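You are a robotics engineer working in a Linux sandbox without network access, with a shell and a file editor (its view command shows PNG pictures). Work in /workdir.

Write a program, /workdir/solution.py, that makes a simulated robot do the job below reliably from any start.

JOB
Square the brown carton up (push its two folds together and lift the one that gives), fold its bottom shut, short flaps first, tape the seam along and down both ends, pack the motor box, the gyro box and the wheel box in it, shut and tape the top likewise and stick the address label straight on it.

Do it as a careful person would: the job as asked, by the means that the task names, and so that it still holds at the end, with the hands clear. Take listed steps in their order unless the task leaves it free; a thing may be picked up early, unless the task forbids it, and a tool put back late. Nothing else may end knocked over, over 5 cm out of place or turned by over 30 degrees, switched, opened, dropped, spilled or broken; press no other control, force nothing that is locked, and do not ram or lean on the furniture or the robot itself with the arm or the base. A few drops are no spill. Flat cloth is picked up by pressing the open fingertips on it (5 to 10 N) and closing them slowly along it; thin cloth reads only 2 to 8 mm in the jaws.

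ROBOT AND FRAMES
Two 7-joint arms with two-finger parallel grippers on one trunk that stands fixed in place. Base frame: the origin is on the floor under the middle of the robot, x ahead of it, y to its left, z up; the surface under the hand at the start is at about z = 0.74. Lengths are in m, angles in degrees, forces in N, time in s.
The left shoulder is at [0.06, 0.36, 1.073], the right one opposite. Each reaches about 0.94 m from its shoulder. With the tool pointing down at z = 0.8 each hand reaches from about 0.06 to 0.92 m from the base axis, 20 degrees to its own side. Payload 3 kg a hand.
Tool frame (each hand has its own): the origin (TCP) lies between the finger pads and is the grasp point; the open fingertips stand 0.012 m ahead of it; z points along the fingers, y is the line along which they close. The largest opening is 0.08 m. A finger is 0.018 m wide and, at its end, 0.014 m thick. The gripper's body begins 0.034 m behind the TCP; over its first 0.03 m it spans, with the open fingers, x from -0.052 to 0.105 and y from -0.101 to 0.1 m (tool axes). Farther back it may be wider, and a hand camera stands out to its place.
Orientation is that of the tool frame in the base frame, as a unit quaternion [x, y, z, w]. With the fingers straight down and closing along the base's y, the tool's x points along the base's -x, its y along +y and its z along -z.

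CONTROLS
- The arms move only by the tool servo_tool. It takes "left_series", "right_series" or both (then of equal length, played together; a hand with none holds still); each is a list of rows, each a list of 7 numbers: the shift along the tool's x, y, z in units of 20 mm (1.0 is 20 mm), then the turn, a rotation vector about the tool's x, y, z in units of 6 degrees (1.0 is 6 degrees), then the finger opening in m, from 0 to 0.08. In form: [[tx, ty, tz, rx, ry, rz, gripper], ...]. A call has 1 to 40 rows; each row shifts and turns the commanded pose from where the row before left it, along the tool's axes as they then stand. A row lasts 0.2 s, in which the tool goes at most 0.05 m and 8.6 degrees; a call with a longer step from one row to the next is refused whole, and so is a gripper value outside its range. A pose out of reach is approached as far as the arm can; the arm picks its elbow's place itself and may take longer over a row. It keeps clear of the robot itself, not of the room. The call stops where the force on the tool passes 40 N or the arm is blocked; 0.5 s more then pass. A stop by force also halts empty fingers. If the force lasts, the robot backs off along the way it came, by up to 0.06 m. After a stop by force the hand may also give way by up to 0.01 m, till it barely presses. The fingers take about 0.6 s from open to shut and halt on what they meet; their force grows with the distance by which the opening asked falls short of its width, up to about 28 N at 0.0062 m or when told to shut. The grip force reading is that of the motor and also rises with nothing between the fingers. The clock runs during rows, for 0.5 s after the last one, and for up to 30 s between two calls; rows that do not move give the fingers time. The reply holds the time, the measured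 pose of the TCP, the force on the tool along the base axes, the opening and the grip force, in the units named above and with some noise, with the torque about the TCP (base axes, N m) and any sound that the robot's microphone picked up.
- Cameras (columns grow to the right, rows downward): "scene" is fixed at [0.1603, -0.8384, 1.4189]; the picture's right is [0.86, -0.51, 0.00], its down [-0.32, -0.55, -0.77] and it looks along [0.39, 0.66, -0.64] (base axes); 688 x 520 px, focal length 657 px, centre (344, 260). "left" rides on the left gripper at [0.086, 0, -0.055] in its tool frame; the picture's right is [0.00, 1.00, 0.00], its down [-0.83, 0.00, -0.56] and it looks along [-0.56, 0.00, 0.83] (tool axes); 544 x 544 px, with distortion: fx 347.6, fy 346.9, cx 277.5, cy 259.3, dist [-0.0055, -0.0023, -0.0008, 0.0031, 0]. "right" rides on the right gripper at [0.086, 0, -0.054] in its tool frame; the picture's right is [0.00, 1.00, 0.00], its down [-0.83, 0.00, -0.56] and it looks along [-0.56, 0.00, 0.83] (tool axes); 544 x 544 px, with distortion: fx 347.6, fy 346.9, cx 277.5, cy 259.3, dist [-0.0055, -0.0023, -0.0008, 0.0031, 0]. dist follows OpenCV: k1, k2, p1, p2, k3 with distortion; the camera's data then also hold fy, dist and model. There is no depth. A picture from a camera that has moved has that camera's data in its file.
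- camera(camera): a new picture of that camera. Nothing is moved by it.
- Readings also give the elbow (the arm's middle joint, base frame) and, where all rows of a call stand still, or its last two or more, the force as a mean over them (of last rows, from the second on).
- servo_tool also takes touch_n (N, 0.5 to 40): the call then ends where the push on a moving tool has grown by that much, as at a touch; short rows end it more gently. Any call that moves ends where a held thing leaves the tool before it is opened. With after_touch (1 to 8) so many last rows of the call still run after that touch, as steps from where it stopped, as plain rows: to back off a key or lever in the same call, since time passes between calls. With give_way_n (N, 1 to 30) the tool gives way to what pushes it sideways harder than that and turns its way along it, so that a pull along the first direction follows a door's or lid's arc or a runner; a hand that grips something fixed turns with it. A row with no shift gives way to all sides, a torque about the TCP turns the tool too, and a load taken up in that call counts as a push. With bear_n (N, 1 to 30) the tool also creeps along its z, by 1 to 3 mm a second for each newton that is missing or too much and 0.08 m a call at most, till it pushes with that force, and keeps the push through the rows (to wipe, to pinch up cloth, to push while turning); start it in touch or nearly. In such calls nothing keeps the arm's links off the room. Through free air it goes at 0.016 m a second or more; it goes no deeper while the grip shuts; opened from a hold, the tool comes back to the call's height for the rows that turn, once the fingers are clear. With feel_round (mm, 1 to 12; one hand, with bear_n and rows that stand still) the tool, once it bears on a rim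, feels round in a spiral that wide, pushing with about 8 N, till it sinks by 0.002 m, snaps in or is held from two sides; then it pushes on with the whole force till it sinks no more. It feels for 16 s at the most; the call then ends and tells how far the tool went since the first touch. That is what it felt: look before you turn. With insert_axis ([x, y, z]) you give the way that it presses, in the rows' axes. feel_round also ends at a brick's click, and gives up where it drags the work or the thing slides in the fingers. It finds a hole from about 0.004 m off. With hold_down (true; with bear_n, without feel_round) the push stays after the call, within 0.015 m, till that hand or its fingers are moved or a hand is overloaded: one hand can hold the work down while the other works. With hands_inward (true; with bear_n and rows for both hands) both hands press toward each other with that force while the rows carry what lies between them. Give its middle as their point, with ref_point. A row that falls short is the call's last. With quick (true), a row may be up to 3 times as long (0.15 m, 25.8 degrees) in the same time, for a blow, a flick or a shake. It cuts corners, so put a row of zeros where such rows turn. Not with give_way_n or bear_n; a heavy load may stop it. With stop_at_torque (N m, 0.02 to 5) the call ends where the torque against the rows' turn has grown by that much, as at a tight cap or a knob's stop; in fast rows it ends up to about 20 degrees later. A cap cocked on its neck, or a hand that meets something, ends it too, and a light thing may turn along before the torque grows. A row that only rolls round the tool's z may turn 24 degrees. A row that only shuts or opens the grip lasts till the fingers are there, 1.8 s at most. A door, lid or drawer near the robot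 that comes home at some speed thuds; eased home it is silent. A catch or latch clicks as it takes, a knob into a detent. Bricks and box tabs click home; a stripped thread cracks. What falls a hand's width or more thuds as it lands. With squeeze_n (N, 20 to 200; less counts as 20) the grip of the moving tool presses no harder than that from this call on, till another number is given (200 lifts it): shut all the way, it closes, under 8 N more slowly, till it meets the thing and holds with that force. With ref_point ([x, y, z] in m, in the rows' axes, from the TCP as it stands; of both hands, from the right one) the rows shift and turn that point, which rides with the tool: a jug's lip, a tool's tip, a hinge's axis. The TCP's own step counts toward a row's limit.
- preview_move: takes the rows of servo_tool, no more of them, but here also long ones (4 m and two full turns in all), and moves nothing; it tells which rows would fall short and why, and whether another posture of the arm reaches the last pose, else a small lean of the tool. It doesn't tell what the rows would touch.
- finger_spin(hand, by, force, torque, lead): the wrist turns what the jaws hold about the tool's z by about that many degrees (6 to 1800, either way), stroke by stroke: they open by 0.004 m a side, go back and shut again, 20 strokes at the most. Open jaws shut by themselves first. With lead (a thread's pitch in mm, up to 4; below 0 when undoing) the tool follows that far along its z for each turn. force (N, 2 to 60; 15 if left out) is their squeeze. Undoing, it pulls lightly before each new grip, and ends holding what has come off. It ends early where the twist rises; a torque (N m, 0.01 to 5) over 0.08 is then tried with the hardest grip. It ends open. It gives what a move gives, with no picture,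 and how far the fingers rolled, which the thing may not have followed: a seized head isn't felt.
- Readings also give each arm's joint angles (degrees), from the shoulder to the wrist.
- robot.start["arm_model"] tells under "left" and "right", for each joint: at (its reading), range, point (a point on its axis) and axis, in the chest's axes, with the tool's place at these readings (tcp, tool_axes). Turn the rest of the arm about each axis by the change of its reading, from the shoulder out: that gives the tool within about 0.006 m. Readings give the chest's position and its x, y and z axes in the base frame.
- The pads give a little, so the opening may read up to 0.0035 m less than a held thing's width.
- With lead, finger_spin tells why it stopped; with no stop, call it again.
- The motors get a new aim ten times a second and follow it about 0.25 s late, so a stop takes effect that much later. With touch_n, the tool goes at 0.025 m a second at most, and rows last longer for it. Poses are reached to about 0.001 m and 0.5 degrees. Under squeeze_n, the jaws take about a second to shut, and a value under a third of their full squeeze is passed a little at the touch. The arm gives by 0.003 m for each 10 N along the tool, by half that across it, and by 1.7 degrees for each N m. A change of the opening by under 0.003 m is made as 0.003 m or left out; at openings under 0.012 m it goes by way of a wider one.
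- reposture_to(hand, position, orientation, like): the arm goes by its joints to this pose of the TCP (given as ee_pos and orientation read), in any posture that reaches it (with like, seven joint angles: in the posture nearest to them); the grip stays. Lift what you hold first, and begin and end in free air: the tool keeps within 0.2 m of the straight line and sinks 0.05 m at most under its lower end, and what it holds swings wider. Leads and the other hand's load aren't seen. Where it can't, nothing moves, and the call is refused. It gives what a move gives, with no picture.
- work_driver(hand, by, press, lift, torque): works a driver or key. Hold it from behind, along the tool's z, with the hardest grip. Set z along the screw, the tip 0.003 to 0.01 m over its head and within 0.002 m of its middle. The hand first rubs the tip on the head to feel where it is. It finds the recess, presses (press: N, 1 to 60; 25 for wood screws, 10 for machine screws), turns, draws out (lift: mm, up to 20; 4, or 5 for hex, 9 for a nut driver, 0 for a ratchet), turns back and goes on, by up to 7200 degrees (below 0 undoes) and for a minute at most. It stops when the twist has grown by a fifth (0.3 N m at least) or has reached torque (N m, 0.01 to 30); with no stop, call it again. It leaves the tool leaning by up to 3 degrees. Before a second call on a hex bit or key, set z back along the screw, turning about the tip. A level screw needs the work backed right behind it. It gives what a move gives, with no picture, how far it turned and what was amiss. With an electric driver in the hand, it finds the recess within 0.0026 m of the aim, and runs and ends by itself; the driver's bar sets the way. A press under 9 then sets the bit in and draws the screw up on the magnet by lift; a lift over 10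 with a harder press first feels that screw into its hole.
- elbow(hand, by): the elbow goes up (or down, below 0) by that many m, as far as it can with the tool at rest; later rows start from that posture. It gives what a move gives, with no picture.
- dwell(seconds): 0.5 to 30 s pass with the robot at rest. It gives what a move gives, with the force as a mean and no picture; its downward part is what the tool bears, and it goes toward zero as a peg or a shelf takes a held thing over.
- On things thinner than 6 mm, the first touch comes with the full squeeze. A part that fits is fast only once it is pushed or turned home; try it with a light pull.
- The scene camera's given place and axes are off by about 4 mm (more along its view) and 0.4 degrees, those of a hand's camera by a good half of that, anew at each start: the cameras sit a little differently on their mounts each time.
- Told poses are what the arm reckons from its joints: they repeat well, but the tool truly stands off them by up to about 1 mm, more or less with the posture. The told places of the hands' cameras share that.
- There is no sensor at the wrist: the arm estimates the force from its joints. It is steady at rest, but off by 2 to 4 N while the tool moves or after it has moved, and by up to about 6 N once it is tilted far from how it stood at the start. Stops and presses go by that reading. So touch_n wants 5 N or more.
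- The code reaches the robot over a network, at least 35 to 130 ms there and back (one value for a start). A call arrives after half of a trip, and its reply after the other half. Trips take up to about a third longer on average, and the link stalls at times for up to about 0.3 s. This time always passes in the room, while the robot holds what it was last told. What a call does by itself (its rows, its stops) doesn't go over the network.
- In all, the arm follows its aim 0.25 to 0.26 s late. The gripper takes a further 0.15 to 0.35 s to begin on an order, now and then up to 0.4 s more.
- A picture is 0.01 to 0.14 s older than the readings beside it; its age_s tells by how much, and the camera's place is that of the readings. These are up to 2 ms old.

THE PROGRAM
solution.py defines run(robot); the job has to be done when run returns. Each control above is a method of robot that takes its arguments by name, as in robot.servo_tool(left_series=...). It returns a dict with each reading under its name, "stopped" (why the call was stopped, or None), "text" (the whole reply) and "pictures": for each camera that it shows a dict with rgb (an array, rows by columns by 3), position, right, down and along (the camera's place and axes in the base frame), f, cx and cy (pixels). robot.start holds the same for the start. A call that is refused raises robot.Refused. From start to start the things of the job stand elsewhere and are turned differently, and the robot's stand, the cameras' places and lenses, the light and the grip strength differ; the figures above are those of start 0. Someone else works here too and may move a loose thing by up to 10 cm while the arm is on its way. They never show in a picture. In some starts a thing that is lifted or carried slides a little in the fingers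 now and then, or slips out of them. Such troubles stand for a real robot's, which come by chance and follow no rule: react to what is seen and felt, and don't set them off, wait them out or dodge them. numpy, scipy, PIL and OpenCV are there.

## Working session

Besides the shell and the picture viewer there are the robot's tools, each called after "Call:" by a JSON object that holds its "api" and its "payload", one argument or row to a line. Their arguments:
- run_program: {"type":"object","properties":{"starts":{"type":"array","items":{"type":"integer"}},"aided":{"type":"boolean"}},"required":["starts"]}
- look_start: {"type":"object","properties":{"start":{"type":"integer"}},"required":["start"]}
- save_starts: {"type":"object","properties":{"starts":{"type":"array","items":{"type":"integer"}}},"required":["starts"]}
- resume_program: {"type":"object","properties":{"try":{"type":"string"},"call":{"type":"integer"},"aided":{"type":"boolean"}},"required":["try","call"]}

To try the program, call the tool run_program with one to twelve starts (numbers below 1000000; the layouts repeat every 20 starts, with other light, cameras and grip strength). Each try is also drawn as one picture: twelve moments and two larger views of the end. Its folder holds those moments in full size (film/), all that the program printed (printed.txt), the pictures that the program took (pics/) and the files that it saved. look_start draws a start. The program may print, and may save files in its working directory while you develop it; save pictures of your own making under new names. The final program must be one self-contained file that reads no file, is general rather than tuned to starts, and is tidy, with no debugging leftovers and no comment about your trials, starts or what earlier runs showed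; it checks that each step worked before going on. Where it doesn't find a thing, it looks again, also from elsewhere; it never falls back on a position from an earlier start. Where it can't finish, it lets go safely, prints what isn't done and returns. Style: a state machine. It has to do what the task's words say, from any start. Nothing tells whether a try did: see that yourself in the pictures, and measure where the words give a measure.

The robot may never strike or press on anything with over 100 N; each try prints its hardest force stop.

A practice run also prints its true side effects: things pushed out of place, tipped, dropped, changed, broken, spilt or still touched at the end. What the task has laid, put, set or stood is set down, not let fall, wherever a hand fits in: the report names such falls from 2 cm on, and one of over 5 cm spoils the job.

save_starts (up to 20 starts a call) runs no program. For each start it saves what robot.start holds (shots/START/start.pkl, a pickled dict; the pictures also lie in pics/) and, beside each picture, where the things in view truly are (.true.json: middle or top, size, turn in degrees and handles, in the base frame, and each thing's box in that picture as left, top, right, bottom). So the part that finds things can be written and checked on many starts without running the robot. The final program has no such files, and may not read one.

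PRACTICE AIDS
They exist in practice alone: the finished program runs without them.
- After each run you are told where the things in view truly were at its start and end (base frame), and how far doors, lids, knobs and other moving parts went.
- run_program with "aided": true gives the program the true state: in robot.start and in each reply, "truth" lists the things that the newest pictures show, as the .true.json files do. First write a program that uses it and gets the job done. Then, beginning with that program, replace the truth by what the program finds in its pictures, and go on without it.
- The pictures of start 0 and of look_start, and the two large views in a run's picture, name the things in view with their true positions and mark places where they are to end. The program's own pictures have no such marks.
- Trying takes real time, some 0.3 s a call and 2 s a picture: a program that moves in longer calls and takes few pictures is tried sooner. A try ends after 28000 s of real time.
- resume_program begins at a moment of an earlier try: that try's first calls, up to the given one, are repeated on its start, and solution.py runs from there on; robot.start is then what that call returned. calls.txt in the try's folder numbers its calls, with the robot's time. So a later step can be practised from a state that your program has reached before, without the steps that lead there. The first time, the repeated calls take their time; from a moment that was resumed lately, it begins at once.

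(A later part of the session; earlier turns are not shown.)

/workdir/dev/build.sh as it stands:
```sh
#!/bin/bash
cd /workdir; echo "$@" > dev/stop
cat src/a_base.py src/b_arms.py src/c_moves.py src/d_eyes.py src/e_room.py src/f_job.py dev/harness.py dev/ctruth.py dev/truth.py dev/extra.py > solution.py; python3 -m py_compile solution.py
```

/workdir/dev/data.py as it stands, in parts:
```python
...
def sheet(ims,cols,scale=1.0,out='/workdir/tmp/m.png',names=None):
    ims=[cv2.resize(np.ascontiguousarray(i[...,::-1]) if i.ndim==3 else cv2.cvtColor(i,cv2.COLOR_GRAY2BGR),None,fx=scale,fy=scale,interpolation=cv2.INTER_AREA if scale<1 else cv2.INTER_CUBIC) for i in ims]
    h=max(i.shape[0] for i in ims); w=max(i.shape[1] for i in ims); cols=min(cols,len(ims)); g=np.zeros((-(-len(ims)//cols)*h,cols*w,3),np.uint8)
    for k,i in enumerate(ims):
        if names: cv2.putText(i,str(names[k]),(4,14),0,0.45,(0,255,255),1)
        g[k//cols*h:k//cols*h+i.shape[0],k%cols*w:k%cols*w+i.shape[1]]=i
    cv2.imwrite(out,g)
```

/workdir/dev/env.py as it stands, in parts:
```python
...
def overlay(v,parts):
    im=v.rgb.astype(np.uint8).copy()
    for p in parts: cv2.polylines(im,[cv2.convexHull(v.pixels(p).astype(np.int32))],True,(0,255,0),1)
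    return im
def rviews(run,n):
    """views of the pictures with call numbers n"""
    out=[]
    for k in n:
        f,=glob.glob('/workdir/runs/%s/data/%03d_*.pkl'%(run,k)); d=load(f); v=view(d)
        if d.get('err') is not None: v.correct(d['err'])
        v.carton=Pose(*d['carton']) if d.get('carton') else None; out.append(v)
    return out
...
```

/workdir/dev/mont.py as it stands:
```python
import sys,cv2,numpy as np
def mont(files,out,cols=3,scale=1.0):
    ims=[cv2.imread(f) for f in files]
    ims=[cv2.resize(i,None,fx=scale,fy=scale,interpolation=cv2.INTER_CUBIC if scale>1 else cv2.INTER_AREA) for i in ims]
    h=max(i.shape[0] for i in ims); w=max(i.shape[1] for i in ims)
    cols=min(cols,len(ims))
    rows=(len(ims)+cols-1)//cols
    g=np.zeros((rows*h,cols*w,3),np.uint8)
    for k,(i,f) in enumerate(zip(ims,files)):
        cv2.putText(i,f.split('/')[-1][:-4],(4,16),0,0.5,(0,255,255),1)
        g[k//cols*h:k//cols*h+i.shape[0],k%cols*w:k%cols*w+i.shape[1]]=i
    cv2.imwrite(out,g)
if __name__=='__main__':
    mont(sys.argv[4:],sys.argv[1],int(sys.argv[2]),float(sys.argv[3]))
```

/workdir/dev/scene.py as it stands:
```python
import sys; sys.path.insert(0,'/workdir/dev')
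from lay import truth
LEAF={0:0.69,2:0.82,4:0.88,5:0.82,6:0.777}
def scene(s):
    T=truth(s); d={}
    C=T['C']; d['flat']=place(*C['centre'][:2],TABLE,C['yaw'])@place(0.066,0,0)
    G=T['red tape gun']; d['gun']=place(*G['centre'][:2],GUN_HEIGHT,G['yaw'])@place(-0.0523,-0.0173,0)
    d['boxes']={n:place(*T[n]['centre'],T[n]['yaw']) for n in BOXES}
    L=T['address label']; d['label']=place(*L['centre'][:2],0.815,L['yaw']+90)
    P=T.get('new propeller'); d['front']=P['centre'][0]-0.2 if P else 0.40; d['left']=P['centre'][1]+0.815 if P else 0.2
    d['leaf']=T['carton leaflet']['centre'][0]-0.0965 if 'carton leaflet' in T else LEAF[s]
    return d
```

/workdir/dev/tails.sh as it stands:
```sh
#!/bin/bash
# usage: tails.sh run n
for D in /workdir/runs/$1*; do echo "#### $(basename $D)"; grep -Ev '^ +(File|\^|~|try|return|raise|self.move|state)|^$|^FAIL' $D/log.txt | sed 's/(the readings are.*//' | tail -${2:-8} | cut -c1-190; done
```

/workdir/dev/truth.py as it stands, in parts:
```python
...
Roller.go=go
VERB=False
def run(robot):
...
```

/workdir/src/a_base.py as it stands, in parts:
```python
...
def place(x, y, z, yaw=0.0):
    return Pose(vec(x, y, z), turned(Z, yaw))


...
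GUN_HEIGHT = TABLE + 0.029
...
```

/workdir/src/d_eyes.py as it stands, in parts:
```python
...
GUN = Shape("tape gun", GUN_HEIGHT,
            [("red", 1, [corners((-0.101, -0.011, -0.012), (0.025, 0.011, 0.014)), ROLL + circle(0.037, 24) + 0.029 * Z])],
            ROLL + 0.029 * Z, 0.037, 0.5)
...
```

Call:
{"api": "run_program", "payload": {
  "starts": [40,41,42,43],
  "aided": true
}}

```text
start 40: the program ran to its end; ended at 74 s after 45 calls; force stops 1, the hardest at 40 N; side effects: none; picture: runs/062_start40/film.png
truly, at the start (base frame, m): brown carton middle [0.479, -0.247, 0.742], turned -110.0 degrees; motor box middle [0.318, -0.075, 0.758], turned 129.0 degrees; brown carton inside top [0.443, -0.234, 0.811], turned -110.0 degrees; gyro box middle [0.344, 0.023, 0.753], turned 149.0 degrees; wheel box middle [0.497, -0.043, 0.755], turned 80.0 degrees; address label middle [0.575, -0.051, 0.815], turned -88.0 degrees; label feeder middle [0.613, -0.049, 0.777], turned -88.0 degrees; brown carton back bottom flap middle [0.358, -0.347, 0.75], turned to 0.0 degrees (shut 90.0, open 0.0); brown carton back wall middle [0.433, -0.374, 0.75], turned to 178.0 degrees (shut 90.0, open 0.0); brown carton right bottom flap middle [0.352, -0.374, 0.744], turned to -0.0 degrees (shut 90.0, open 0.0); brown carton back top flap middle [0.507, -0.401, 0.75], turned to 0.0 degrees (shut 90.0, open 0.0); brown carton front bottom flap middle [0.405, -0.22, 0.742], turned to 0.0 degrees (shut 90.0, open 0.0); brown carton left bottom flap middle [0.418, -0.195, 0.748], turned to 0.0 degrees (shut 90.0, open 0.0); brown carton left wall middle [0.488, -0.221, 0.748], turned to 2.0 degrees (shut 90.0, open 0.0); brown carton front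 top flap middle [0.553, -0.274, 0.742], turned to 0.0 degrees (shut 90.0, open 0.0); brown carton left top flap middle [0.559, -0.247, 0.748], turned to 0.0 degrees (shut 90.0, open 0.0)
truly, at the end (base frame, m): brown carton middle [0.422, -0.203, 0.742], turned -75.0 degrees; motor box middle [0.318, -0.075, 0.758], turned 129.0 degrees; gyro box middle [0.344, 0.023, 0.753], turned 149.0 degrees; brown carton left wall middle [0.415, -0.177, 0.748], turned to 2.0 degrees (shut 90.0, open 0.0); brown carton left top flap middle [0.488, -0.157, 0.748], turned to 0.0 degrees (shut 90.0, open 0.0); brown carton left bottom flap middle [0.342, -0.196, 0.748], turned to 0.0 degrees (shut 90.0, open 0.0); brown carton back wall middle [0.457, -0.334, 0.75], turned to 178.0 degrees (shut 90.0, open 0.0); red tape gun middle [0.544, -0.534, 0.769], turned -4.0 degrees; brown carton front top flap middle [0.498, -0.183, 0.742], turned to 0.1 degrees (shut 90.0, open 0.0); brown carton front bottom flap middle [0.346, -0.224, 0.742], turned to 0.1 degrees (shut 90.0, open 0.0); brown carton back bottom flap middle [0.381, -0.354, 0.75], turned to 0.0 degrees (shut 90.0, open 0.0); brown carton back top flap middle [0.533, -0.313, 0.75], turned to 0.0 degrees (shut 90.0, open 0.0); new propeller middle [0.449, -0.71, 0.765], turned 0.0 degrees; thick washer middle [0.354, -0.802, 0.751], turned 90.0 degrees; knurled nut middle [0.354, -0.854, 0.753], turned 90.0 degrees
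truly, parts that move: brown carton back bottom flap turns from 90 (shut) to 0 (open) degrees: 0 at the start, 0 to 0 on the way, 0 at the end; brown carton back wall turns from 90 (shut) to 0 (open) degrees: 178 at the start, 178 to 178 on the way, 178 at the end; brown carton right bottom flap turns from 90 (shut) to 0 (open) degrees: -0 at the start, -0 to -0 on the way, -0 at the end; brown carton back top flap turns from 90 (shut) to 0 (open) degrees: 0 at the start, 0 to 0 on the way, 0 at the end; brown carton front bottom flap turns from 90 (shut) to 0 (open) degrees: 0 at the start, 0 to 0.1 on the way, 0.1 at the end; brown carton left bottom flap turns from 90 (shut) to 0 (open) degrees: 0 at the start, 0 to 0 on the way, 0 at the end; brown carton left wall turns from 90 (shut) to 0 (open) degrees: 2 at the start, 2 to 2 on the way, 2 at the end; brown carton front top flap turns from 90 (shut) to 0 (open) degrees: 0 at the start, 0 to 0.1 on the way, 0.1 at the end

start 41: the program ran to its end; ended at 321 s after 149 calls; force stops 0; side effects: parcel back bottom is still touched; parcel front bottom is still touched; parcel gun is still touched; picture: runs/062_start41/film.png
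truly, at the start (base frame, m): brown carton middle [0.47, -0.267, 0.742], turned -1.0 degrees; motor box middle [0.328, -0.058, 0.758], turned 0.0 degrees; brown carton inside top [0.469, -0.306, 0.811], turned -1.0 degrees; gyro box middle [0.294, 0.057, 0.753], turned -123.0 degrees; wheel box middle [0.472, -0.012, 0.755], turned -122.0 degrees; address label middle [0.593, -0.069, 0.815], turned -91.0 degrees; label feeder middle [0.631, -0.069, 0.777], turned -91.0 degrees; brown carton left bottom flap middle [0.441, -0.342, 0.748], turned to 0.0 degrees (shut 90.0, open 0.0); brown carton left wall middle [0.442, -0.267, 0.748], turned to 2.0 degrees (shut 90.0, open 0.0); brown carton front bottom flap middle [0.468, -0.346, 0.742], turned to 0.0 degrees (shut 90.0, open 0.0); brown carton back top flap middle [0.606, -0.19, 0.75], turned to 0.0 degrees (shut 90.0, open 0.0); brown carton front top flap middle [0.471, -0.188, 0.742], turned to 0.0 degrees (shut 90.0, open 0.0); brown carton left top flap middle [0.443, -0.192, 0.748], turned to 0.0 degrees (shut 90.0, open 0.0); brown carton back bottom flap middle [0.603, -0.349, 0.75], turned to 0.0 degrees (shut 90.0, open 0.0); brown carton back wall middle [0.605, -0.27, 0.75], turned to 178.0 degrees (shut 90.0, open 0.0); red tape gun middle [0.541, -0.554, 0.769], turned 10.0 degrees
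truly, at the end (base frame, m): brown carton middle [0.474, -0.178, 0.853], turned -170.0 degrees; motor box middle [0.328, -0.058, 0.758], turned 0.0 degrees; brown carton inside top [0.487, -0.247, 0.892], turned -170.0 degrees; gyro box middle [0.294, 0.057, 0.753], turned -123.0 degrees; wheel box middle [0.472, -0.003, 0.755], turned -87.0 degrees; address label middle [0.593, -0.069, 0.815], turned -91.0 degrees; brown carton right bottom flap middle [0.423, -0.26, 0.892], turned to 93.3 degrees (shut 90.0, open 0.0); brown carton back bottom flap middle [0.487, -0.282, 0.897], turned to 90.4 degrees (shut 90.0, open 0.0); brown carton right wall middle [0.389, -0.265, 0.853], turned to 87.1 degrees (shut 90.0, open 0.0); brown carton front bottom flap middle [0.481, -0.212, 0.897], turned to 90.4 degrees (shut 90.0, open 0.0); red tape gun middle [0.66, -0.214, 1.0], turned -169.0 degrees; brown carton back wall middle [0.493, -0.316, 0.853], turned to 92.9 degrees (shut 90.0, open 0.0); brown carton left bottom flap middle [0.545, -0.234, 0.893], turned to 91.1 degrees (shut 90.0, open 0.0); brown carton right top flap middle [0.389, -0.265, 0.778], turned to 0.0 degrees (shut 90.0, open 0.0); brown carton back top flap middle [0.493, -0.315, 0.774], turned to 1.8 degrees (shut 90.0, open 0.0); brown carton left wall middle [0.579, -0.23, 0.853], turned to 87.1 degrees (shut 90.0, open 0.0)
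truly, parts that move: brown carton left bottom flap turns from 90 (shut) to 0 (open) degrees: 0 at the start, 0 to 152.7 on the way, 91.1 at the end; brown carton left wall turns from 90 (shut) to 0 (open) degrees: 2 at the start, 2 to 132 on the way, 87.1 at the end; brown carton front bottom flap turns from 90 (shut) to 0 (open) degrees: 0 at the start, -1.2 to 90.4 on the way, 90.4 at the end; brown carton back top flap turns from 90 (shut) to 0 (open) degrees: 0 at the start, -0.1 to 1.9 on the way, 1.8 at the end; brown carton front top flap turns from 90 (shut) to 0 (open) degrees: 0 at the start, 0 to 1.9 on the way, 1.7 at the end; brown carton left top flap turns from 90 (shut) to 0 (open) degrees: 0 at the start, 0 to 0 on the way, 0 at the end; brown carton back bottom flap turns from 90 (shut) to 0 (open) degrees: 0 at the start, -1.6 to 90.4 on the way, 90.4 at the end; brown carton back wall turns from 90 (shut) to 0 (open) degrees: 178 at the start, 48 to 178 on the way, 92.9 at the end

start 42: the program ran to its end; ended at 644 s after 282 calls; force stops 0; side effects: parcel front top is still touched; parcel gun is still touched; picture: runs/062_start42/film.png
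truly, at the start (base frame, m): motor box middle [0.446, 0.088, 0.758], turned 33.0 degrees; brown carton inside top [0.501, -0.103, 0.811], turned -80.0 degrees; wheel box middle [0.644, 0.141, 0.755], turned 132.0 degrees; address label middle [0.699, 0.009, 0.815], turned -102.0 degrees; brown carton back top flap middle [0.641, -0.214, 0.75], turned to 0.0 degrees (shut 90.0, open 0.0); red tape gun middle [0.566, -0.394, 0.769], turned 18.0 degrees; brown carton back wall middle [0.563, -0.229, 0.75], turned to 178.0 degrees (shut 90.0, open 0.0); brown carton right bottom flap middle [0.495, -0.269, 0.744], turned to -0.0 degrees (shut 90.0, open 0.0); brown carton back bottom flap middle [0.486, -0.243, 0.75], turned to 0.0 degrees (shut 90.0, open 0.0); brown carton front top flap middle [0.617, -0.082, 0.742], turned to 0.0 degrees (shut 90.0, open 0.0); brown carton left top flap middle [0.608, -0.055, 0.748], turned to 0.0 degrees (shut 90.0, open 0.0); label feeder middle [0.736, 0.001, 0.777], turned -102.0 degrees; brown carton left wall middle [0.534, -0.069, 0.748], turned to 2.0 degrees (shut 90.0, open 0.0); carton leaflet middle [0.926, -0.155, 0.873], turned -91.0 degrees; brown carton front bottom flap middle [0.461, -0.11, 0.742], turned to 0.0 degrees (shut 90.0, open 0.0); brown carton left bottom flap middle [0.46, -0.082, 0.748], turned to 0.0 degrees (shut 90.0, open 0.0)
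truly, at the end (base frame, m): brown carton middle [0.408, -0.066, 0.786], turned 3.0 degrees; address label middle [0.699, 0.009, 0.815], turned -102.0 degrees; brown carton right top flap middle [0.476, -0.133, 0.827], turned to 90.0 degrees (shut 90.0, open 0.0); brown carton front top flap middle [0.41, -0.101, 0.831], turned to 90.4 degrees (shut 90.0, open 0.0); brown carton right wall middle [0.511, -0.131, 0.786], turned to 88.3 degrees (shut 90.0, open 0.0); red tape gun middle [0.334, -0.15, 0.97], turned 9.0 degrees; brown carton back top flap middle [0.418, -0.184, 0.859], turned to 36.7 degrees (shut 90.0, open 0.0); brown carton front bottom flap middle [0.41, -0.101, 0.742], turned to 90.1 degrees (shut 90.0, open 0.0); brown carton left top flap middle [0.351, -0.138, 0.827], turned to 90.0 degrees (shut 90.0, open 0.0); brown carton back wall middle [0.419, -0.205, 0.786], turned to 91.7 degrees (shut 90.0, open 0.0); brown carton left wall middle [0.317, -0.141, 0.786], turned to 88.3 degrees (shut 90.0, open 0.0); label feeder middle [0.736, 0.001, 0.777], turned -102.0 degrees; carton leaflet middle [0.926, -0.155, 0.873], turned -91.0 degrees
truly, parts that move: brown carton back top flap turns from 90 (shut) to 0 (open) degrees: 0 at the start, -90.1 to 90.3 on the way, 36.7 at the end; brown carton back wall turns from 90 (shut) to 0 (open) degrees: 178 at the start, 49 to 178 on the way, 91.7 at the end; brown carton right bottom flap turns from 90 (shut) to 0 (open) degrees: -0 at the start, -0 to 152.3 on the way, 89.8 at the end; brown carton back bottom flap turns from 90 (shut) to 0 (open) degrees: 0 at the start, -1.7 to 90.5 on the way, 90.1 at the end; brown carton front top flap turns from 90 (shut) to 0 (open) degrees: 0 at the start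, -88.8 to 90.4 on the way, 90.4 at the end; brown carton left top flap turns from 90 (shut) to 0 (open) degrees: 0 at the start, 0 to 103.8 on the way, 90 at the end; brown carton left wall turns from 90 (shut) to 0 (open) degrees: 2 at the start, 2 to 131 on the way, 88.3 at the end; brown carton front bottom flap turns from 90 (shut) to 0 (open) degrees: 0 at the start, -1.4 to 90.5 on the way, 90.1 at the end

start 43: the program ran to its end; ended at 86 s after 54 calls; force stops 1, the hardest at 40 N; side effects: none; picture: runs/062_start43/film.png
truly, at the start (base frame, m): brown carton middle [0.412, -0.197, 0.742], turned -111.0 degrees; motor box middle [0.349, -0.014, 0.758], turned 5.0 degrees; brown carton inside top [0.376, -0.184, 0.811], turned -111.0 degrees; gyro box middle [0.351, 0.104, 0.753], turned -38.0 degrees; wheel box middle [0.46, 0.069, 0.755], turned 69.0 degrees; address label middle [0.558, -0.007, 0.815], turned -116.0 degrees; brown carton back top flap middle [0.438, -0.351, 0.75], turned to 0.0 degrees (shut 90.0, open 0.0); brown carton back wall middle [0.364, -0.323, 0.75], turned to 178.0 degrees (shut 90.0, open 0.0); brown carton front top flap middle [0.486, -0.225, 0.742], turned to 0.0 degrees (shut 90.0, open 0.0); brown carton left top flap middle [0.492, -0.198, 0.748], turned to 0.0 degrees (shut 90.0, open 0.0); label feeder middle [0.592, -0.023, 0.777], turned -116.0 degrees; red tape gun middle [0.437, -0.499, 0.769], turned -7.0 degrees; brown carton left wall middle [0.422, -0.171, 0.748], turned to 2.0 degrees (shut 90.0, open 0.0); brown carton back bottom flap middle [0.29, -0.295, 0.75], turned to 0.0 degrees (shut 90.0, open 0.0); brown carton right bottom flap middle [0.284, -0.323, 0.744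], turned to -0.0 degrees (shut 90.0, open 0.0); brown carton front bottom flap middle [0.338, -0.169, 0.742], turned to 0.0 degrees (shut 90.0, open 0.0)
truly, at the end (base frame, m): brown carton middle [0.421, -0.208, 0.742], turned -39.0 degrees; motor box middle [0.349, -0.014, 0.758], turned 5.0 degrees; brown carton left wall middle [0.399, -0.191, 0.748], turned to 2.0 degrees (shut 90.0, open 0.0); brown carton back wall middle [0.526, -0.293, 0.75], turned to 178.0 degrees (shut 90.0, open 0.0); brown carton left top flap middle [0.446, -0.133, 0.748], turned to 0.0 degrees (shut 90.0, open 0.0); brown carton left bottom flap middle [0.352, -0.25, 0.748], turned to 0.0 degrees (shut 90.0, open 0.0); brown carton back bottom flap middle [0.476, -0.355, 0.75], turned to 0.0 degrees (shut 90.0, open 0.0); brown carton front top flap middle [0.47, -0.147, 0.742], turned to 0.1 degrees (shut 90.0, open 0.0); brown carton front bottom flap middle [0.371, -0.27, 0.742], turned to 0.1 degrees (shut 90.0, open 0.0); brown carton back top flap middle [0.575, -0.231, 0.75], turned to 0.0 degrees (shut 90.0, open 0.0); red tape gun middle [0.437, -0.499, 0.769], turned -7.0 degrees; carton leaflet middle [0.802, -0.236, 0.873], turned -85.0 degrees; new propeller middle [0.449, -0.66, 0.765], turned 0.0 degrees
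truly, parts that move: brown carton back top flap turns from 90 (shut) to 0 (open) degrees: 0 at the start, 0 to 0 on the way, 0 at the end; brown carton back wall turns from 90 (shut) to 0 (open) degrees: 178 at the start, 178 to 178 on the way, 178 at the end; brown carton front top flap turns from 90 (shut) to 0 (open) degrees: 0 at the start, 0 to 0.1 on the way, 0.1 at the end; brown carton left top flap turns from 90 (shut) to 0 (open) degrees: 0 at the start, 0 to 0 on the way, 0 at the end; brown carton left wall turns from 90 (shut) to 0 (open) degrees: 2 at the start, 2 to 2 on the way, 2 at the end; brown carton back bottom flap turns from 90 (shut) to 0 (open) degrees: 0 at the start, 0 to 0 on the way, 0 at the end; brown carton right bottom flap turns from 90 (shut) to 0 (open) degrees: -0 at the start, -0 to -0 on the way, 0 at the end; brown carton front bottom flap turns from 90 (shut) to 0 (open) degrees: 0 at the start, 0 to 0.1 on the way, 0.1 at the end
```

```bash
cd /workdir; bash dev/tails.sh 062 22
```

```text
#### 062_start40
   7 label feeder at 0.613 -0.051 2 err   0.1  -1.2  -0.0 q0.73
   7 motor box at 0.318 -0.077 128 err  -1.1   1.2  -0.7 q0.49
   7 gyro box at 0.344 0.023 150 err   0.3   0.4   1.4 q0.73
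   7 wheel box at 0.497 -0.045 81 err  -1.6  -0.1   1.2 q0.55
== make_room call 9 t=10
   11 wheel box at 0.496 -0.042 80 err   0.7   1.0  -0.5 q0.95
   17 wheel box at 0.479 0.023 93 err  -0.4  -0.0   0.4 q0.88
== make_room call 18 t=32
== place_flat call 20 t=37
   22 carton at 0.456 -0.313 70 err   1.0   0.5  -0.4 q0.97
== place_flat call 28 t=50
   30 carton at 0.441 -0.275 100 err   1.4  -0.2  -0.2 q0.97
== place_flat call 36 t=62
   38 carton at 0.440 -0.272 105 err   1.9  -0.4  -0.2 q0.97
== square_up call 39 t=67
   STOP 42 stopped in row 3 (right hand): the force on the tool passed its limit at 40 N 
    self.work(flat, [at_both_folds()], step=0.02)
<run_path>.Trouble: a move was stopped: stopped in row 3 (right hand): the force on the tool passed its limit at 40 N
  45 t=74  l[0.393 -0.095 0.757] F[1 1 1] g40.0 j4=125| r[0.486 -0.448 0.755] F[-0 -0 1] g40.0 j4=140|  lw=2 | C [0.422, -0.203, 0.742] yaw -75.0 tilt 0
      l [ 49  35   4 125  -2  16 -22] elbow [0.22 0.17 1.29]
      r [-40  28  22 140  14  26  43] elbow [ 0.24 -0.47  1.32]
end 45 73.6
#### 062_start41
   squeeze 8.3 [2.  5.9 0.1] [ 0.5 -6.9  0. ]
== turn_to_bench call 85 t=182
   88 carton at 0.581 -0.291 81 err  -0.5   1.0   0.3 flaps 0 0 0 0 (0 0 0 0) sh 90.9 q0.86
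== turn_to_bench call 96 t=205
   99 carton at 0.484 -0.248 15 err  -1.1   0.5   0.5 flaps 0 0 0 0 (0 0 0 -0) sh 86.4 q0.95
== fold_short_flaps call 100 t=212
   113 carton at 0.484 -0.248 10 err  -0.9   0.4   0.2 flaps 60 60 0 0 (95 95 -1 -1) sh 87.1 q0.96
== fold_long_flaps call 114 t=253
   125 carton at 0.484 -0.247 11 err  -0.6   1.3   0.9 flaps 72 66 54 54 (91 93 51 51) sh 87.1 q0.93
== take_gun call 126 t=282
   129 tape gun at 0.491 -0.579 10 err  -1.4   1.7   0.0 q0.89
   131 tape gun at 0.488 -0.580 10 err  -4.2   1.0   0.1 q0.88
== tape call 134 t=299
   SOUND 140 ['rip, rip']
   SOUND 142 ['rip']
   SOUND 144 ['rip']
    roller.bear(Z)
<run_path>.Trouble: the roller did not find the carton
  149 t=321  l[0.426 -0.262 0.915] F[0 -0 22] g59.5 j4=104| r[0.650 -0.215 1.059] F[7 -0 -4] g23.5 j4=102|  bbf=90.4 btf=1.8 fbf=90.4 lbf=91.1 lw=87.1 rbf=93.3 | C [0.474, -0.178, 0.853] yaw
      l [ 46  33  13 104 -50  20  61] elbow [0.21 0.17 1.29]
      r [-16  30  10 102  75 100  61] elbow [ 0.28 -0.41  1.31]
end 149 320.7
#### 062_start42
   225 carton at 0.485 -0.136 7 err  -1.5  -1.8   1.3 flaps 0 0 -49 -49 (-0 -0 -49 -51) sh 87.2 q0.74
== fold_short_flaps call 226 t=508
   238 carton at 0.501 -0.134 6 err  -0.8   0.1   0.5 flaps 60 60 -49 -51 (58 61 -49 -51) sh 87.1 q0.80
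== fold_long_flaps call 239 t=545
   252 carton at 0.501 -0.133 7 err  -1.0  -0.5   1.0 flaps 76 76 52 52 (88 88 50 50) sh 88.5 q0.91
== take_gun call 253 t=590
   256 tape gun at 0.524 -0.426 19 err   0.9   0.1   0.2 q0.90
   258 tape gun at 0.520 -0.428 19 err  -3.3  -0.4   0.1 q0.88
== tape call 261 t=607
   SOUND 266 ['rip']
   SOUND 267 ['rip, snap, rip']
   SOUND 273 ['rip']
   SOUND 279 ['snap']
   NOTE 279 ['right hand out of reach, approached as far as the arm can: row 3 (row 3: joint 4 at its end (1 is at the shoulder); short by 0.012 m and 3.0 degrees)']
              (-end - 0.011, top - 0.006, -55), (-end - 0.004, top - 0.012, -55))
    _go(self,*st); A=self.arms
    self.arms.move({RIGHT: way + way[-1:]})
<run_path>.OutOfReach: the right hand fell short
  282 t=644  l[0.486 -0.083 0.846] F[-0 -3 14] g79.8 j4=123| r[0.278 -0.159 0.991] F[-0 1 7] g22.1 j4=174| snap  btf=36.7 fbf=90.1 ftf=90.4 ltf=90 lw=88.3 rtf=90 | C [0.408, -0.066, 0.786] y
      l [-13  48  51 123 -54  10  -9] elbow [0.34 0.36 1.25]
      r [-37 -19  36 174  85 104 -32] elbow [ 0.06 -0.3   1.39]
end 282 643.8
#### 062_start43
   7 gyro box at 0.349 0.103 142 err  -1.5  -1.9   0.3 q0.87
   7 wheel box at 0.458 0.068 70 err  -1.6   2.1   1.2 q0.66
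== make_room call 9 t=10
   11 wheel box at 0.460 0.069 70 err  -0.2   0.4   0.9 q0.99
   17 wheel box at 0.458 0.068 86 err   0.1   0.8   1.4 q0.89
== make_room call 18 t=28
== place_flat call 20 t=33
   22 carton at 0.386 -0.260 69 err  -0.6  -1.6  -0.2 q0.98
== place_flat call 28 t=48
   30 carton at 0.464 -0.222 131 err  -1.5  -0.7  -0.2 q0.98
== place_flat call 36 t=61
   38 carton at 0.473 -0.251 146 err  -1.2  -0.5  -0.3 q0.98
== place_flat call 44 t=73
   46 carton at 0.473 -0.252 141 err  -1.3  -1.2  -0.1 q0.98
== square_up call 47 t=78
   STOP 51 stopped in row 4 (left hand): the force on the tool passed its limit at 40 N 
    self.work(flat, [{LEFT: backstop(-0.007)}], step=0.002, touch_n=6)
<run_path>.Trouble: a move was stopped: stopped in row 4 (left hand): the force on the tool passed its limit at 40 N
  54 t=86  l[0.331 -0.136 0.753] F[-1 0 -0] g40.2 j4=124| r[0.614 -0.366 0.755] F[2 2 2] g40.2 j4=110|  lw=2 | C [0.421, -0.208, 0.742] yaw -39.0 tilt 0
      l [ 54  36   6 124 -17  17  36] elbow [0.2  0.15 1.28]
      r [-38  47  36 110 -20  49  47] elbow [ 0.31 -0.49  1.24]
end 54 85.7
```

```bash
cd /workdir && ls runs/062_start40 runs/062_start40/pics | head -50; tail -12 runs/062_start40/calls.txt | cut -c1-250; tail -12 runs/062_start43/calls.txt | cut -c1-250; python3 dev/mont.py tmp/m.png 3 1 $(ls runs/062_start40/pics/*.png | tail -3) $(ls runs/062_start43/pics/*.png | tail -3)
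```

```text
runs/062_start40:
calls.txt
ck_001_survey.pkl
ck_009_make_room.pkl
ck_018_make_room.pkl
ck_020_place_flat.pkl
ck_028_place_flat.pkl
ck_036_place_flat.pkl
ck_039_square_up.pkl
data
film
film.png
log.txt
pics
printed.txt
solution.py

runs/062_start40/pics:
000_left.json
000_left.png
000_right.json
000_right.png
000_scene.json
000_scene.png
003_left.json
003_left.png
004_right.json
004_right.png
007_left.json
007_left.png
008_right.json
008_right.png
014_left.json
014_left.png
021_left.json
021_left.png
028_right.json
028_right.png
038_right.json
038_right.png
049_right.json
049_right.png
053_left.json
053_left.png
055_scene.json
055_scene.png
056_left.json
056_left.png
057_right.json
057_right.png
34 60.0 s servo_tool
35 61.2 s servo_tool
36 62.2 s dwell
37 64.6 s servo_tool
38 64.8 s camera
39 67.4 s dwell
40 72.1 s servo_tool
41 72.1 s camera
42 73.6 s servo_tool
43 73.7 s camera
44 73.7 s camera
45 73.8 s camera
43 72.2 s servo_tool
44 73.2 s dwell
45 76.0 s servo_tool
46 76.1 s camera
47 78.3 s dwell
48 82.4 s servo_tool
49 82.4 s camera
50 84.4 s servo_tool
51 85.7 s servo_tool
52 85.7 s camera
53 85.8 s camera
54 85.9 s camera
```

View /workdir/tmp/m.png

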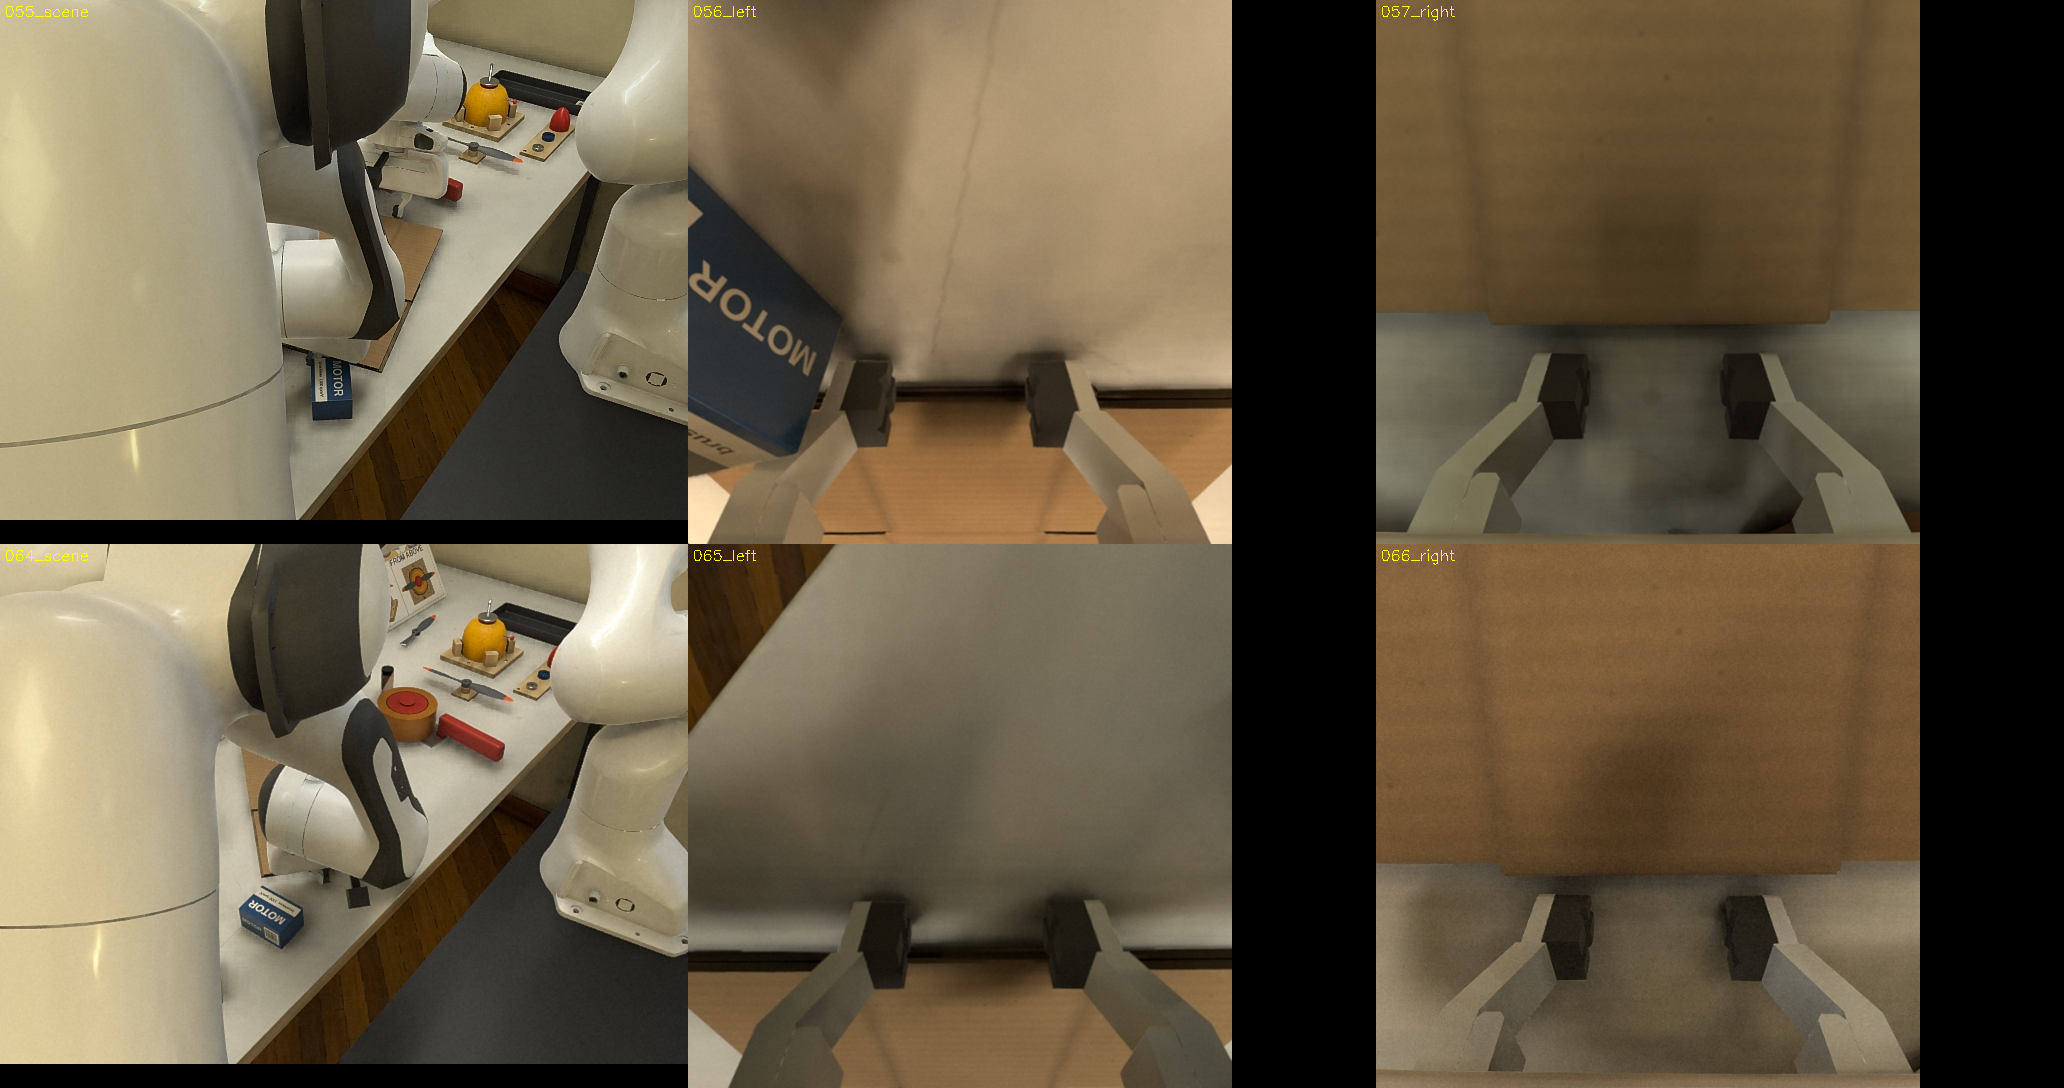

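```bash
cd /workdir && grep -h "STOP" runs/062*/log.txt; grep -rh "passed its limit" runs/*/log.txt runs/*/printed.txt | grep -o "limit at [0-9.]* N" | sort | uniq -c; grep -l "passed its limit" runs/*/log.txt | tr '\n' ' '; cat runs/062_start43/printed.txt | tail -5
```

```text
   STOP 42 stopped in row 3 (right hand): the force on the tool passed its limit at 40 N (the readings are from after the stop); the commanded pose is now the measured one
   STOP 51 stopped in row 4 (left hand): the force on the tool passed its limit at 40 N (the readings are from after the stop); the commanded pose is now the measured one
     15 limit at 40 N
      3 limit at 42 N
      2 limit at 43 N
      2 limit at 44 N
      2 limit at 45 N
      5 limit at 46 N
      2 limit at 48 N
      4 limit at 49 N
      2 limit at 50 N
      2 limit at 52 N
      2 limit at 53 N
runs/018_start6/log.txt runs/021_start6/log.txt runs/024_start6/log.txt runs/025_start6/log.txt runs/031_start6/log.txt runs/036_start6/log.txt runs/051_start23/log.txt runs/055_start20/log.txt runs/055_start22/log.txt runs/055_start23/log.txt runs/055_start24/log.txt runs/055_start29/log.txt runs/058_start20/log.txt runs/058_start22/log.txt runs/058_start24/log.txt runs/058_start29/log.txt runs/059_start20/log.txt runs/062_start40/log.txt runs/062_start43/log.txt 
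```

```bash
cd /workdir && for f in $(grep -l "passed its limit" runs/05*/log.txt runs/06*/log.txt); do echo $f; grep -B3 -A0 "STOP.*passed its limit" $f | cut -c1-170; done
```

```text
runs/051_start23/log.txt
== place_flat call 36 t=61
   38 carton at 0.481 -0.240 137 err  -1.2   0.7  -0.3 q0.98
== square_up call 39 t=67
   STOP 46 stopped in row 7 (left hand): the force on the tool passed its limit at 40 N (the readings are from after the stop); the commanded pose is now the measured one
runs/055_start20/log.txt
== place_flat call 29 t=50
   31 carton at 0.442 -0.275 100 err   0.2  -1.0  -0.1 q0.97
== square_up call 32 t=55
   STOP 38 stopped in row 14 (left hand): the force on the tool passed its limit at 40 N (the readings are from after the stop); the commanded pose is now the measured on
== place_tube call 50 t=119
   53 tube at 0.440 -0.242 -80 err  -0.2   2.0  -0.3 shear 0.9 (0.9) q0.96
   STOP 60 stopped in row 2 (left hand): the force on the tool passed its limit at 49 N (the readings are from after the stop); the commanded pose is now the measured one
runs/055_start22/log.txt
== place_flat call 19 t=28
   21 carton at 0.462 -0.152 80 err  -0.4  -0.8   0.1 q0.98
== square_up call 22 t=33
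   STOP 30 stopped in row 4 (left hand): the force on the tool passed its limit at 40 N (the readings are from after the stop); the commanded pose is now the measured one
== place_tube call 38 t=80
   41 tube at 0.474 -0.110 -100 err  -2.4   0.3  -0.5 shear 2.9 (3.4) q0.95
   STOP 47 stopped in row 19 (right hand): the force on the tool passed its limit at 42 N (the readings are from after the stop); the commanded pose is now the measured o
runs/055_start23/log.txt
== square_up call 39 t=68
== place_tube call 54 t=114
   57 tube at 0.451 -0.209 -43 err  -1.9   1.0   0.2 shear 4.1 (4.4) q0.96
   STOP 64 stopped in row 2 (right hand): the force on the tool passed its limit at 48 N (the readings are from after the stop); the commanded pose is now the measured on
runs/055_start24/log.txt
== square_up call 39 t=66
== place_tube call 54 t=111
   57 tube at 0.567 -0.121 -37 err   1.4  -1.3  -0.2 shear 0.8 (1.2) q0.97
   STOP 62 stopped in row 29 (left hand): the force on the tool passed its limit at 50 N (the readings are from after the stop); the commanded pose is now the measured on
runs/055_start29/log.txt
== square_up call 32 t=52
== place_tube call 47 t=99
   50 tube at 0.441 -0.067 -104 err  -1.6   2.0  -0.1 shear 1.2 (1.3) q0.96
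   STOP 56 stopped in row 20 (left hand): the force on the tool passed its limit at 53 N (the readings are from after the stop); the commanded pose is now the measured on
runs/058_start20/log.txt
      r [-37  32  60  87  -8  92 -79] elbow [ 0.27 -0.42  1.32]
   105 carton at 0.496 -0.237 12 err   2.7   1.1   0.8 flaps 60 60 0 0 (81 77 -1 -1) sh 87.1 q0.96
== fold_long_flaps call 106 t=243
   STOP 111 stopped in row 11 (left hand): the force on the tool passed its limit at 45 N (the readings are from after the stop); the commanded pose is now the measured o
runs/058_start22/log.txt
      r [ -8  44  49  63 -10  98 -71] elbow [ 0.33 -0.33  1.26]
   95 carton at 0.524 -0.099 15 err   0.6   1.2   0.3 flaps 60 60 -2 0 (80 79 -1 -1) sh 87.1 q0.96
== fold_long_flaps call 96 t=218
   STOP 101 stopped in row 13 (left hand): the force on the tool passed its limit at 52 N (the readings are from after the stop); the commanded pose is now the measured o
runs/058_start24/log.txt
      r [ -8  36  33  67   2  96 -78] elbow [ 0.31 -0.35  1.29]
   103 carton at 0.544 -0.171 9 err  -0.9  -0.5   0.5 flaps 60 60 0 -2 (80 80 -1 -1) sh 87.1 q0.97
== fold_long_flaps call 104 t=242
   STOP 109 stopped in row 14 (left hand): the force on the tool passed its limit at 46 N (the readings are from after the stop); the commanded pose is now the measured o
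runs/058_start29/log.txt
      r [  8  48  37  49  -5 102 -72] elbow [ 0.33 -0.27  1.23]
   107 carton at 0.524 -0.047 17 err   3.6   1.3   0.2 flaps 60 60 0 2 (83 77 -1 -1) sh 87.1 q0.96
== fold_long_flaps call 108 t=249
   STOP 113 stopped in row 11 (left hand): the force on the tool passed its limit at 46 N (the readings are from after the stop); the commanded pose is now the measured o
runs/059_start20/log.txt
== place_flat call 52 t=88
   54 carton at 0.441 -0.274 100 err   0.2  -0.3  -0.3 q0.98
== square_up call 55 t=93
   STOP 58 stopped in row 3 (right hand): the force on the tool passed its limit at 40 N (the readings are from after the stop); the commanded pose is now the measured on
runs/062_start40/log.txt
== place_flat call 36 t=62
   38 carton at 0.440 -0.272 105 err   1.9  -0.4  -0.2 q0.97
== square_up call 39 t=67
   STOP 42 stopped in row 3 (right hand): the force on the tool passed its limit at 40 N (the readings are from after the stop); the commanded pose is now the measured on
runs/062_start43/log.txt
== place_flat call 44 t=73
   46 carton at 0.473 -0.252 141 err  -1.3  -1.2  -0.1 q0.98
== square_up call 47 t=78
   STOP 51 stopped in row 4 (left hand): the force on the tool passed its limit at 40 N (the readings are from after the stop); the commanded pose is now the measured one
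```

```bash
cd /workdir && grep -h -A2 "== take_gun" runs/0[56]*/log.txt | grep -v "^--" | cut -c1-100; sed -i 's/^VERB=False/VERB=True/' dev/truth.py; bash dev/build.sh put_gun_back; cat runs/062_start41/calls.txt | sed -n 130,137p;  head -5 runs/060_start29/calls.txt
```

```text
== take_gun call 118 t=274
   122 tape gun at 0.486 -0.353 -3 err   0.9  -1.1  -0.1 q0.93
   124 tape gun at 0.481 -0.351 -3 err  -3.5   0.1   0.2 q0.87
== take_gun call 108 t=244
   111 tape gun at 0.523 -0.427 18 err   0.7  -0.8   0.4 q0.92
   113 tape gun at 0.520 -0.427 18 err  -1.5   0.1   0.1 q0.89
== take_gun call 119 t=271
   122 tape gun at 0.486 -0.353 -4 err   0.8  -2.2   0.3 q0.92
   124 tape gun at 0.482 -0.351 -4 err  -3.6  -0.7   0.5 q0.87
== take_gun call 261 t=616
   264 tape gun at 0.487 -0.352 -3 err  -0.0  -0.7  -0.0 q0.93
   266 tape gun at 0.483 -0.351 -3 err  -3.7   0.7   0.2 q0.87
== take_gun call 126 t=282
   129 tape gun at 0.491 -0.579 10 err  -1.4   1.7   0.0 q0.89
   131 tape gun at 0.488 -0.580 10 err  -4.2   1.0   0.1 q0.88
== take_gun call 108 t=247
   111 tape gun at 0.522 -0.426 18 err   1.0   0.3   0.3 q0.90
   113 tape gun at 0.518 -0.428 18 err  -3.7  -0.2   0.4 q0.88
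== take_gun call 253 t=590
   256 tape gun at 0.524 -0.426 19 err   0.9   0.1   0.2 q0.90
   258 tape gun at 0.520 -0.428 19 err  -3.3  -0.4   0.1 q0.88
130 292.8 s servo_tool
131 292.9 s camera
132 296.8 s servo_tool
133 298.1 s servo_tool
134 299.3 s servo_tool
135 299.4 s camera
136 304.8 s servo_tool
137 306.8 s servo_tool
1 1.1 s dwell
2 4.0 s servo_tool
3 4.1 s camera
4 4.3 s camera
5 6.3 s servo_tool
```

Call:
{"api": "resume_program", "payload": {
  "try": "062_start41",
  "call": 134,
  "aided": true
}}

```text
start 41: the program ran to its end; ended at 335 s after 21 calls; force stops 0; side effects: parcel gun is still touched; picture: runs/063_start41/film.png
truly, at the start (base frame, m): brown carton middle [0.47, -0.267, 0.742], turned -1.0 degrees; motor box middle [0.328, -0.058, 0.758], turned 0.0 degrees; brown carton inside top [0.469, -0.306, 0.811], turned -1.0 degrees; gyro box middle [0.294, 0.057, 0.753], turned -123.0 degrees; wheel box middle [0.472, -0.012, 0.755], turned -122.0 degrees; address label middle [0.593, -0.069, 0.815], turned -91.0 degrees; label feeder middle [0.631, -0.069, 0.777], turned -91.0 degrees; brown carton left bottom flap middle [0.441, -0.342, 0.748], turned to 0.0 degrees (shut 90.0, open 0.0); brown carton left wall middle [0.442, -0.267, 0.748], turned to 2.0 degrees (shut 90.0, open 0.0); brown carton front bottom flap middle [0.468, -0.346, 0.742], turned to 0.0 degrees (shut 90.0, open 0.0); brown carton back top flap middle [0.606, -0.19, 0.75], turned to 0.0 degrees (shut 90.0, open 0.0); brown carton front top flap middle [0.471, -0.188, 0.742], turned to 0.0 degrees (shut 90.0, open 0.0); brown carton left top flap middle [0.443, -0.192, 0.748], turned to 0.0 degrees (shut 90.0, open 0.0); brown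 carton back bottom flap middle [0.603, -0.349, 0.75], turned to 0.0 degrees (shut 90.0, open 0.0); brown carton back wall middle [0.605, -0.27, 0.75], turned to 178.0 degrees (shut 90.0, open 0.0); red tape gun middle [0.541, -0.554, 0.769], turned 10.0 degrees
truly, at the end (base frame, m): brown carton middle [0.252, -0.204, 0.853], turned -174.0 degrees; motor box middle [0.328, -0.058, 0.758], turned 0.0 degrees; brown carton inside top [0.259, -0.273, 0.892], turned -174.0 degrees; gyro box middle [0.294, 0.057, 0.753], turned -123.0 degrees; wheel box middle [0.472, -0.003, 0.755], turned -87.0 degrees; address label middle [0.593, -0.069, 0.815], turned -91.0 degrees; red tape gun middle [0.336, -0.277, 0.996], turned 10.0 degrees; brown carton back bottom flap middle [0.257, -0.309, 0.897], turned to 90.4 degrees (shut 90.0, open 0.0); brown carton left wall middle [0.353, -0.264, 0.853], turned to 87.1 degrees (shut 90.0, open 0.0); brown carton front bottom flap middle [0.256, -0.239, 0.897], turned to 90.4 degrees (shut 90.0, open 0.0); brown carton left bottom flap middle [0.318, -0.266, 0.893], turned to 90.8 degrees (shut 90.0, open 0.0); brown carton right bottom flap middle [0.194, -0.282, 0.892], turned to 93.2 degrees (shut 90.0, open 0.0); brown carton left top flap middle [0.353, -0.264, 0.778], turned to 0.0 degrees (shut 90.0, open 0.0); brown carton back wall middle [0.26, -0.343, 0.853], turned to 92.9 degrees (shut 90.0, open 0.0); brown carton right wall middle [0.16, -0.284, 0.853], turned to 87.1 degrees (shut 90.0, open 0.0); label feeder middle [0.631, -0.069, 0.777], turned -91.0 degrees
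truly, parts that move: brown carton left bottom flap turns from 90 (shut) to 0 (open) degrees: 0 at the start, 0 to 152.7 on the way, 90.8 at the end; brown carton left wall turns from 90 (shut) to 0 (open) degrees: 2 at the start, 2 to 132 on the way, 87.1 at the end; brown carton front bottom flap turns from 90 (shut) to 0 (open) degrees: 0 at the start, -1.2 to 90.4 on the way, 90.4 at the end; brown carton back top flap turns from 90 (shut) to 0 (open) degrees: 0 at the start, -0.1 to 1.9 on the way, 1 at the end; brown carton front top flap turns from 90 (shut) to 0 (open) degrees: 0 at the start, 0 to 2 on the way, 1.4 at the end; brown carton left top flap turns from 90 (shut) to 0 (open) degrees: 0 at the start, 0 to 0 on the way, 0 at the end; brown carton back bottom flap turns from 90 (shut) to 0 (open) degrees: 0 at the start, -1.6 to 90.4 on the way, 90.4 at the end; brown carton back wall turns from 90 (shut) to 0 (open) degrees: 178 at the start, 48 to 178 on the way, 92.9 at the end
```

```bash
cd /workdir && cut -c1-200 runs/063_start41/log.txt; cat runs/063_start41/calls.txt | head -3
```

```text
resumed /workdir/runs/062_start41/ck_134_tape.pkl
   roller 139 [104.  -5.  15.] give [ 7.4 -0.3 -2.5] off [0. 0. 0.] [ 6.  0. -5.] 0.0221
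   SOUND 140 ['rip, rip']
   roller 140 [104.  60.  15.] give [ 0.5 -0.2 -0.4] off [0. 0. 0.] [ 1. -2. -4.] 0.0221
   roller 141 [94. 53. 15.] give [ 9.5 -0.2  2.4] off [0. 0. 0.] [11. -3.  6.] 0.0222
   roller 142 [92. 53. 15.] give [10.6  0.4  5. ] off [ 0.   0.  -2.4] [14. -3. 14.] 0.0222
   SOUND 143 ['rip, rip']
   roller 143 [24. 53. 15.] give [13.8 -0.1 -3.6] off [ 0.   0.  -2.4] [10. -2. -4.] 0.0302
   SOUND 144 ['snap']
   roller 147 [-87.  52. -46.] give [ 0.1  1.4 -2. ] off [ 0.   0.  -2.4] [ 1. -2. -6.] 0.0219
   roller 148 [-88.  52. -46.] give [-0.1  0.  -1.4] off [ 0.   0.  -8.4] [-0. -2. -4.] 0.0219
   roller 149 [-90.  52. -46.] give [ 0.4  0.7 -1.6] off [  0.    0.  -14.4] [ 0. -2. -4.] 0.0219
   roller 150 [-91.  52. -46.] give [ 0.1  0.5 -1.4] off [  0.    0.  -20.4] [ 0. -1. -4.] 0.0219
   roller 151 [-93.  52. -46.] give [ 0.4 -0.4 -1.3] off [  0.    0.  -26.4] [ 0. -1. -3.] 0.0219
   roller 152 [-94.  52. -46.] give [-0.   0.2 -1.6] off [  0.    0.  -32.4] [ 1. -1. -4.] 0.0219
FAIL Traceback (most recent call last):
  File "solution.py", line 1716, in run
    try: state=state()
               ~~~~~^^
  File "solution.py", line 1442, in tape
    roller.bear(Z)
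    ~~~~~~~~~~~^^^
  File "solution.py", line 1129, in bear
    raise Trouble("the roller did not find the carton")
<run_path>.Trouble: the roller did not find the carton

  155 t=335  l[0.464 -0.195 0.905] F[1 0 1] g80.0 j4=114| r[0.277 -0.287 1.029] F[1 -1 -4] g21.9 j4=165|  bbf=90.4 fbf=90.4 lbf=90.8 lw=87.1 rbf=93.2 | C [0.252, -0.204, 0.853] yaw -174.0 tilt 90
      l [ 11  38  41 114 -29  12 -11] elbow [0.29 0.26 1.28]
      r [-27 -16  -5 165  51 109 -22] elbow [ 0.05 -0.36  1.4 ]
end 155 335.1
1 1.1 s dwell
2 2.9 s servo_tool
3 3.0 s camera
```

```bash
cd /workdir && cat > tmp/g.py <<'E'
exec(open('/workdir/dev/env.py').read())
ims=[]
for run,ns in (('062_start41',(129,131)),('062_start42',(256,258))):
    for v in rviews(run,ns):
        t=v.T['red tape gun']; Q=place(*t['centre'][:2],GUN_HEIGHT,t['yaw'])@place(-0.0523,-0.0173,0)
        ims.append(overlay(v,[Q(p) for p in GUN.layers[0][2]]))
sheet(ims,4,0.9)
E
python3 tmp/g.py
```

```text
(no output)
```

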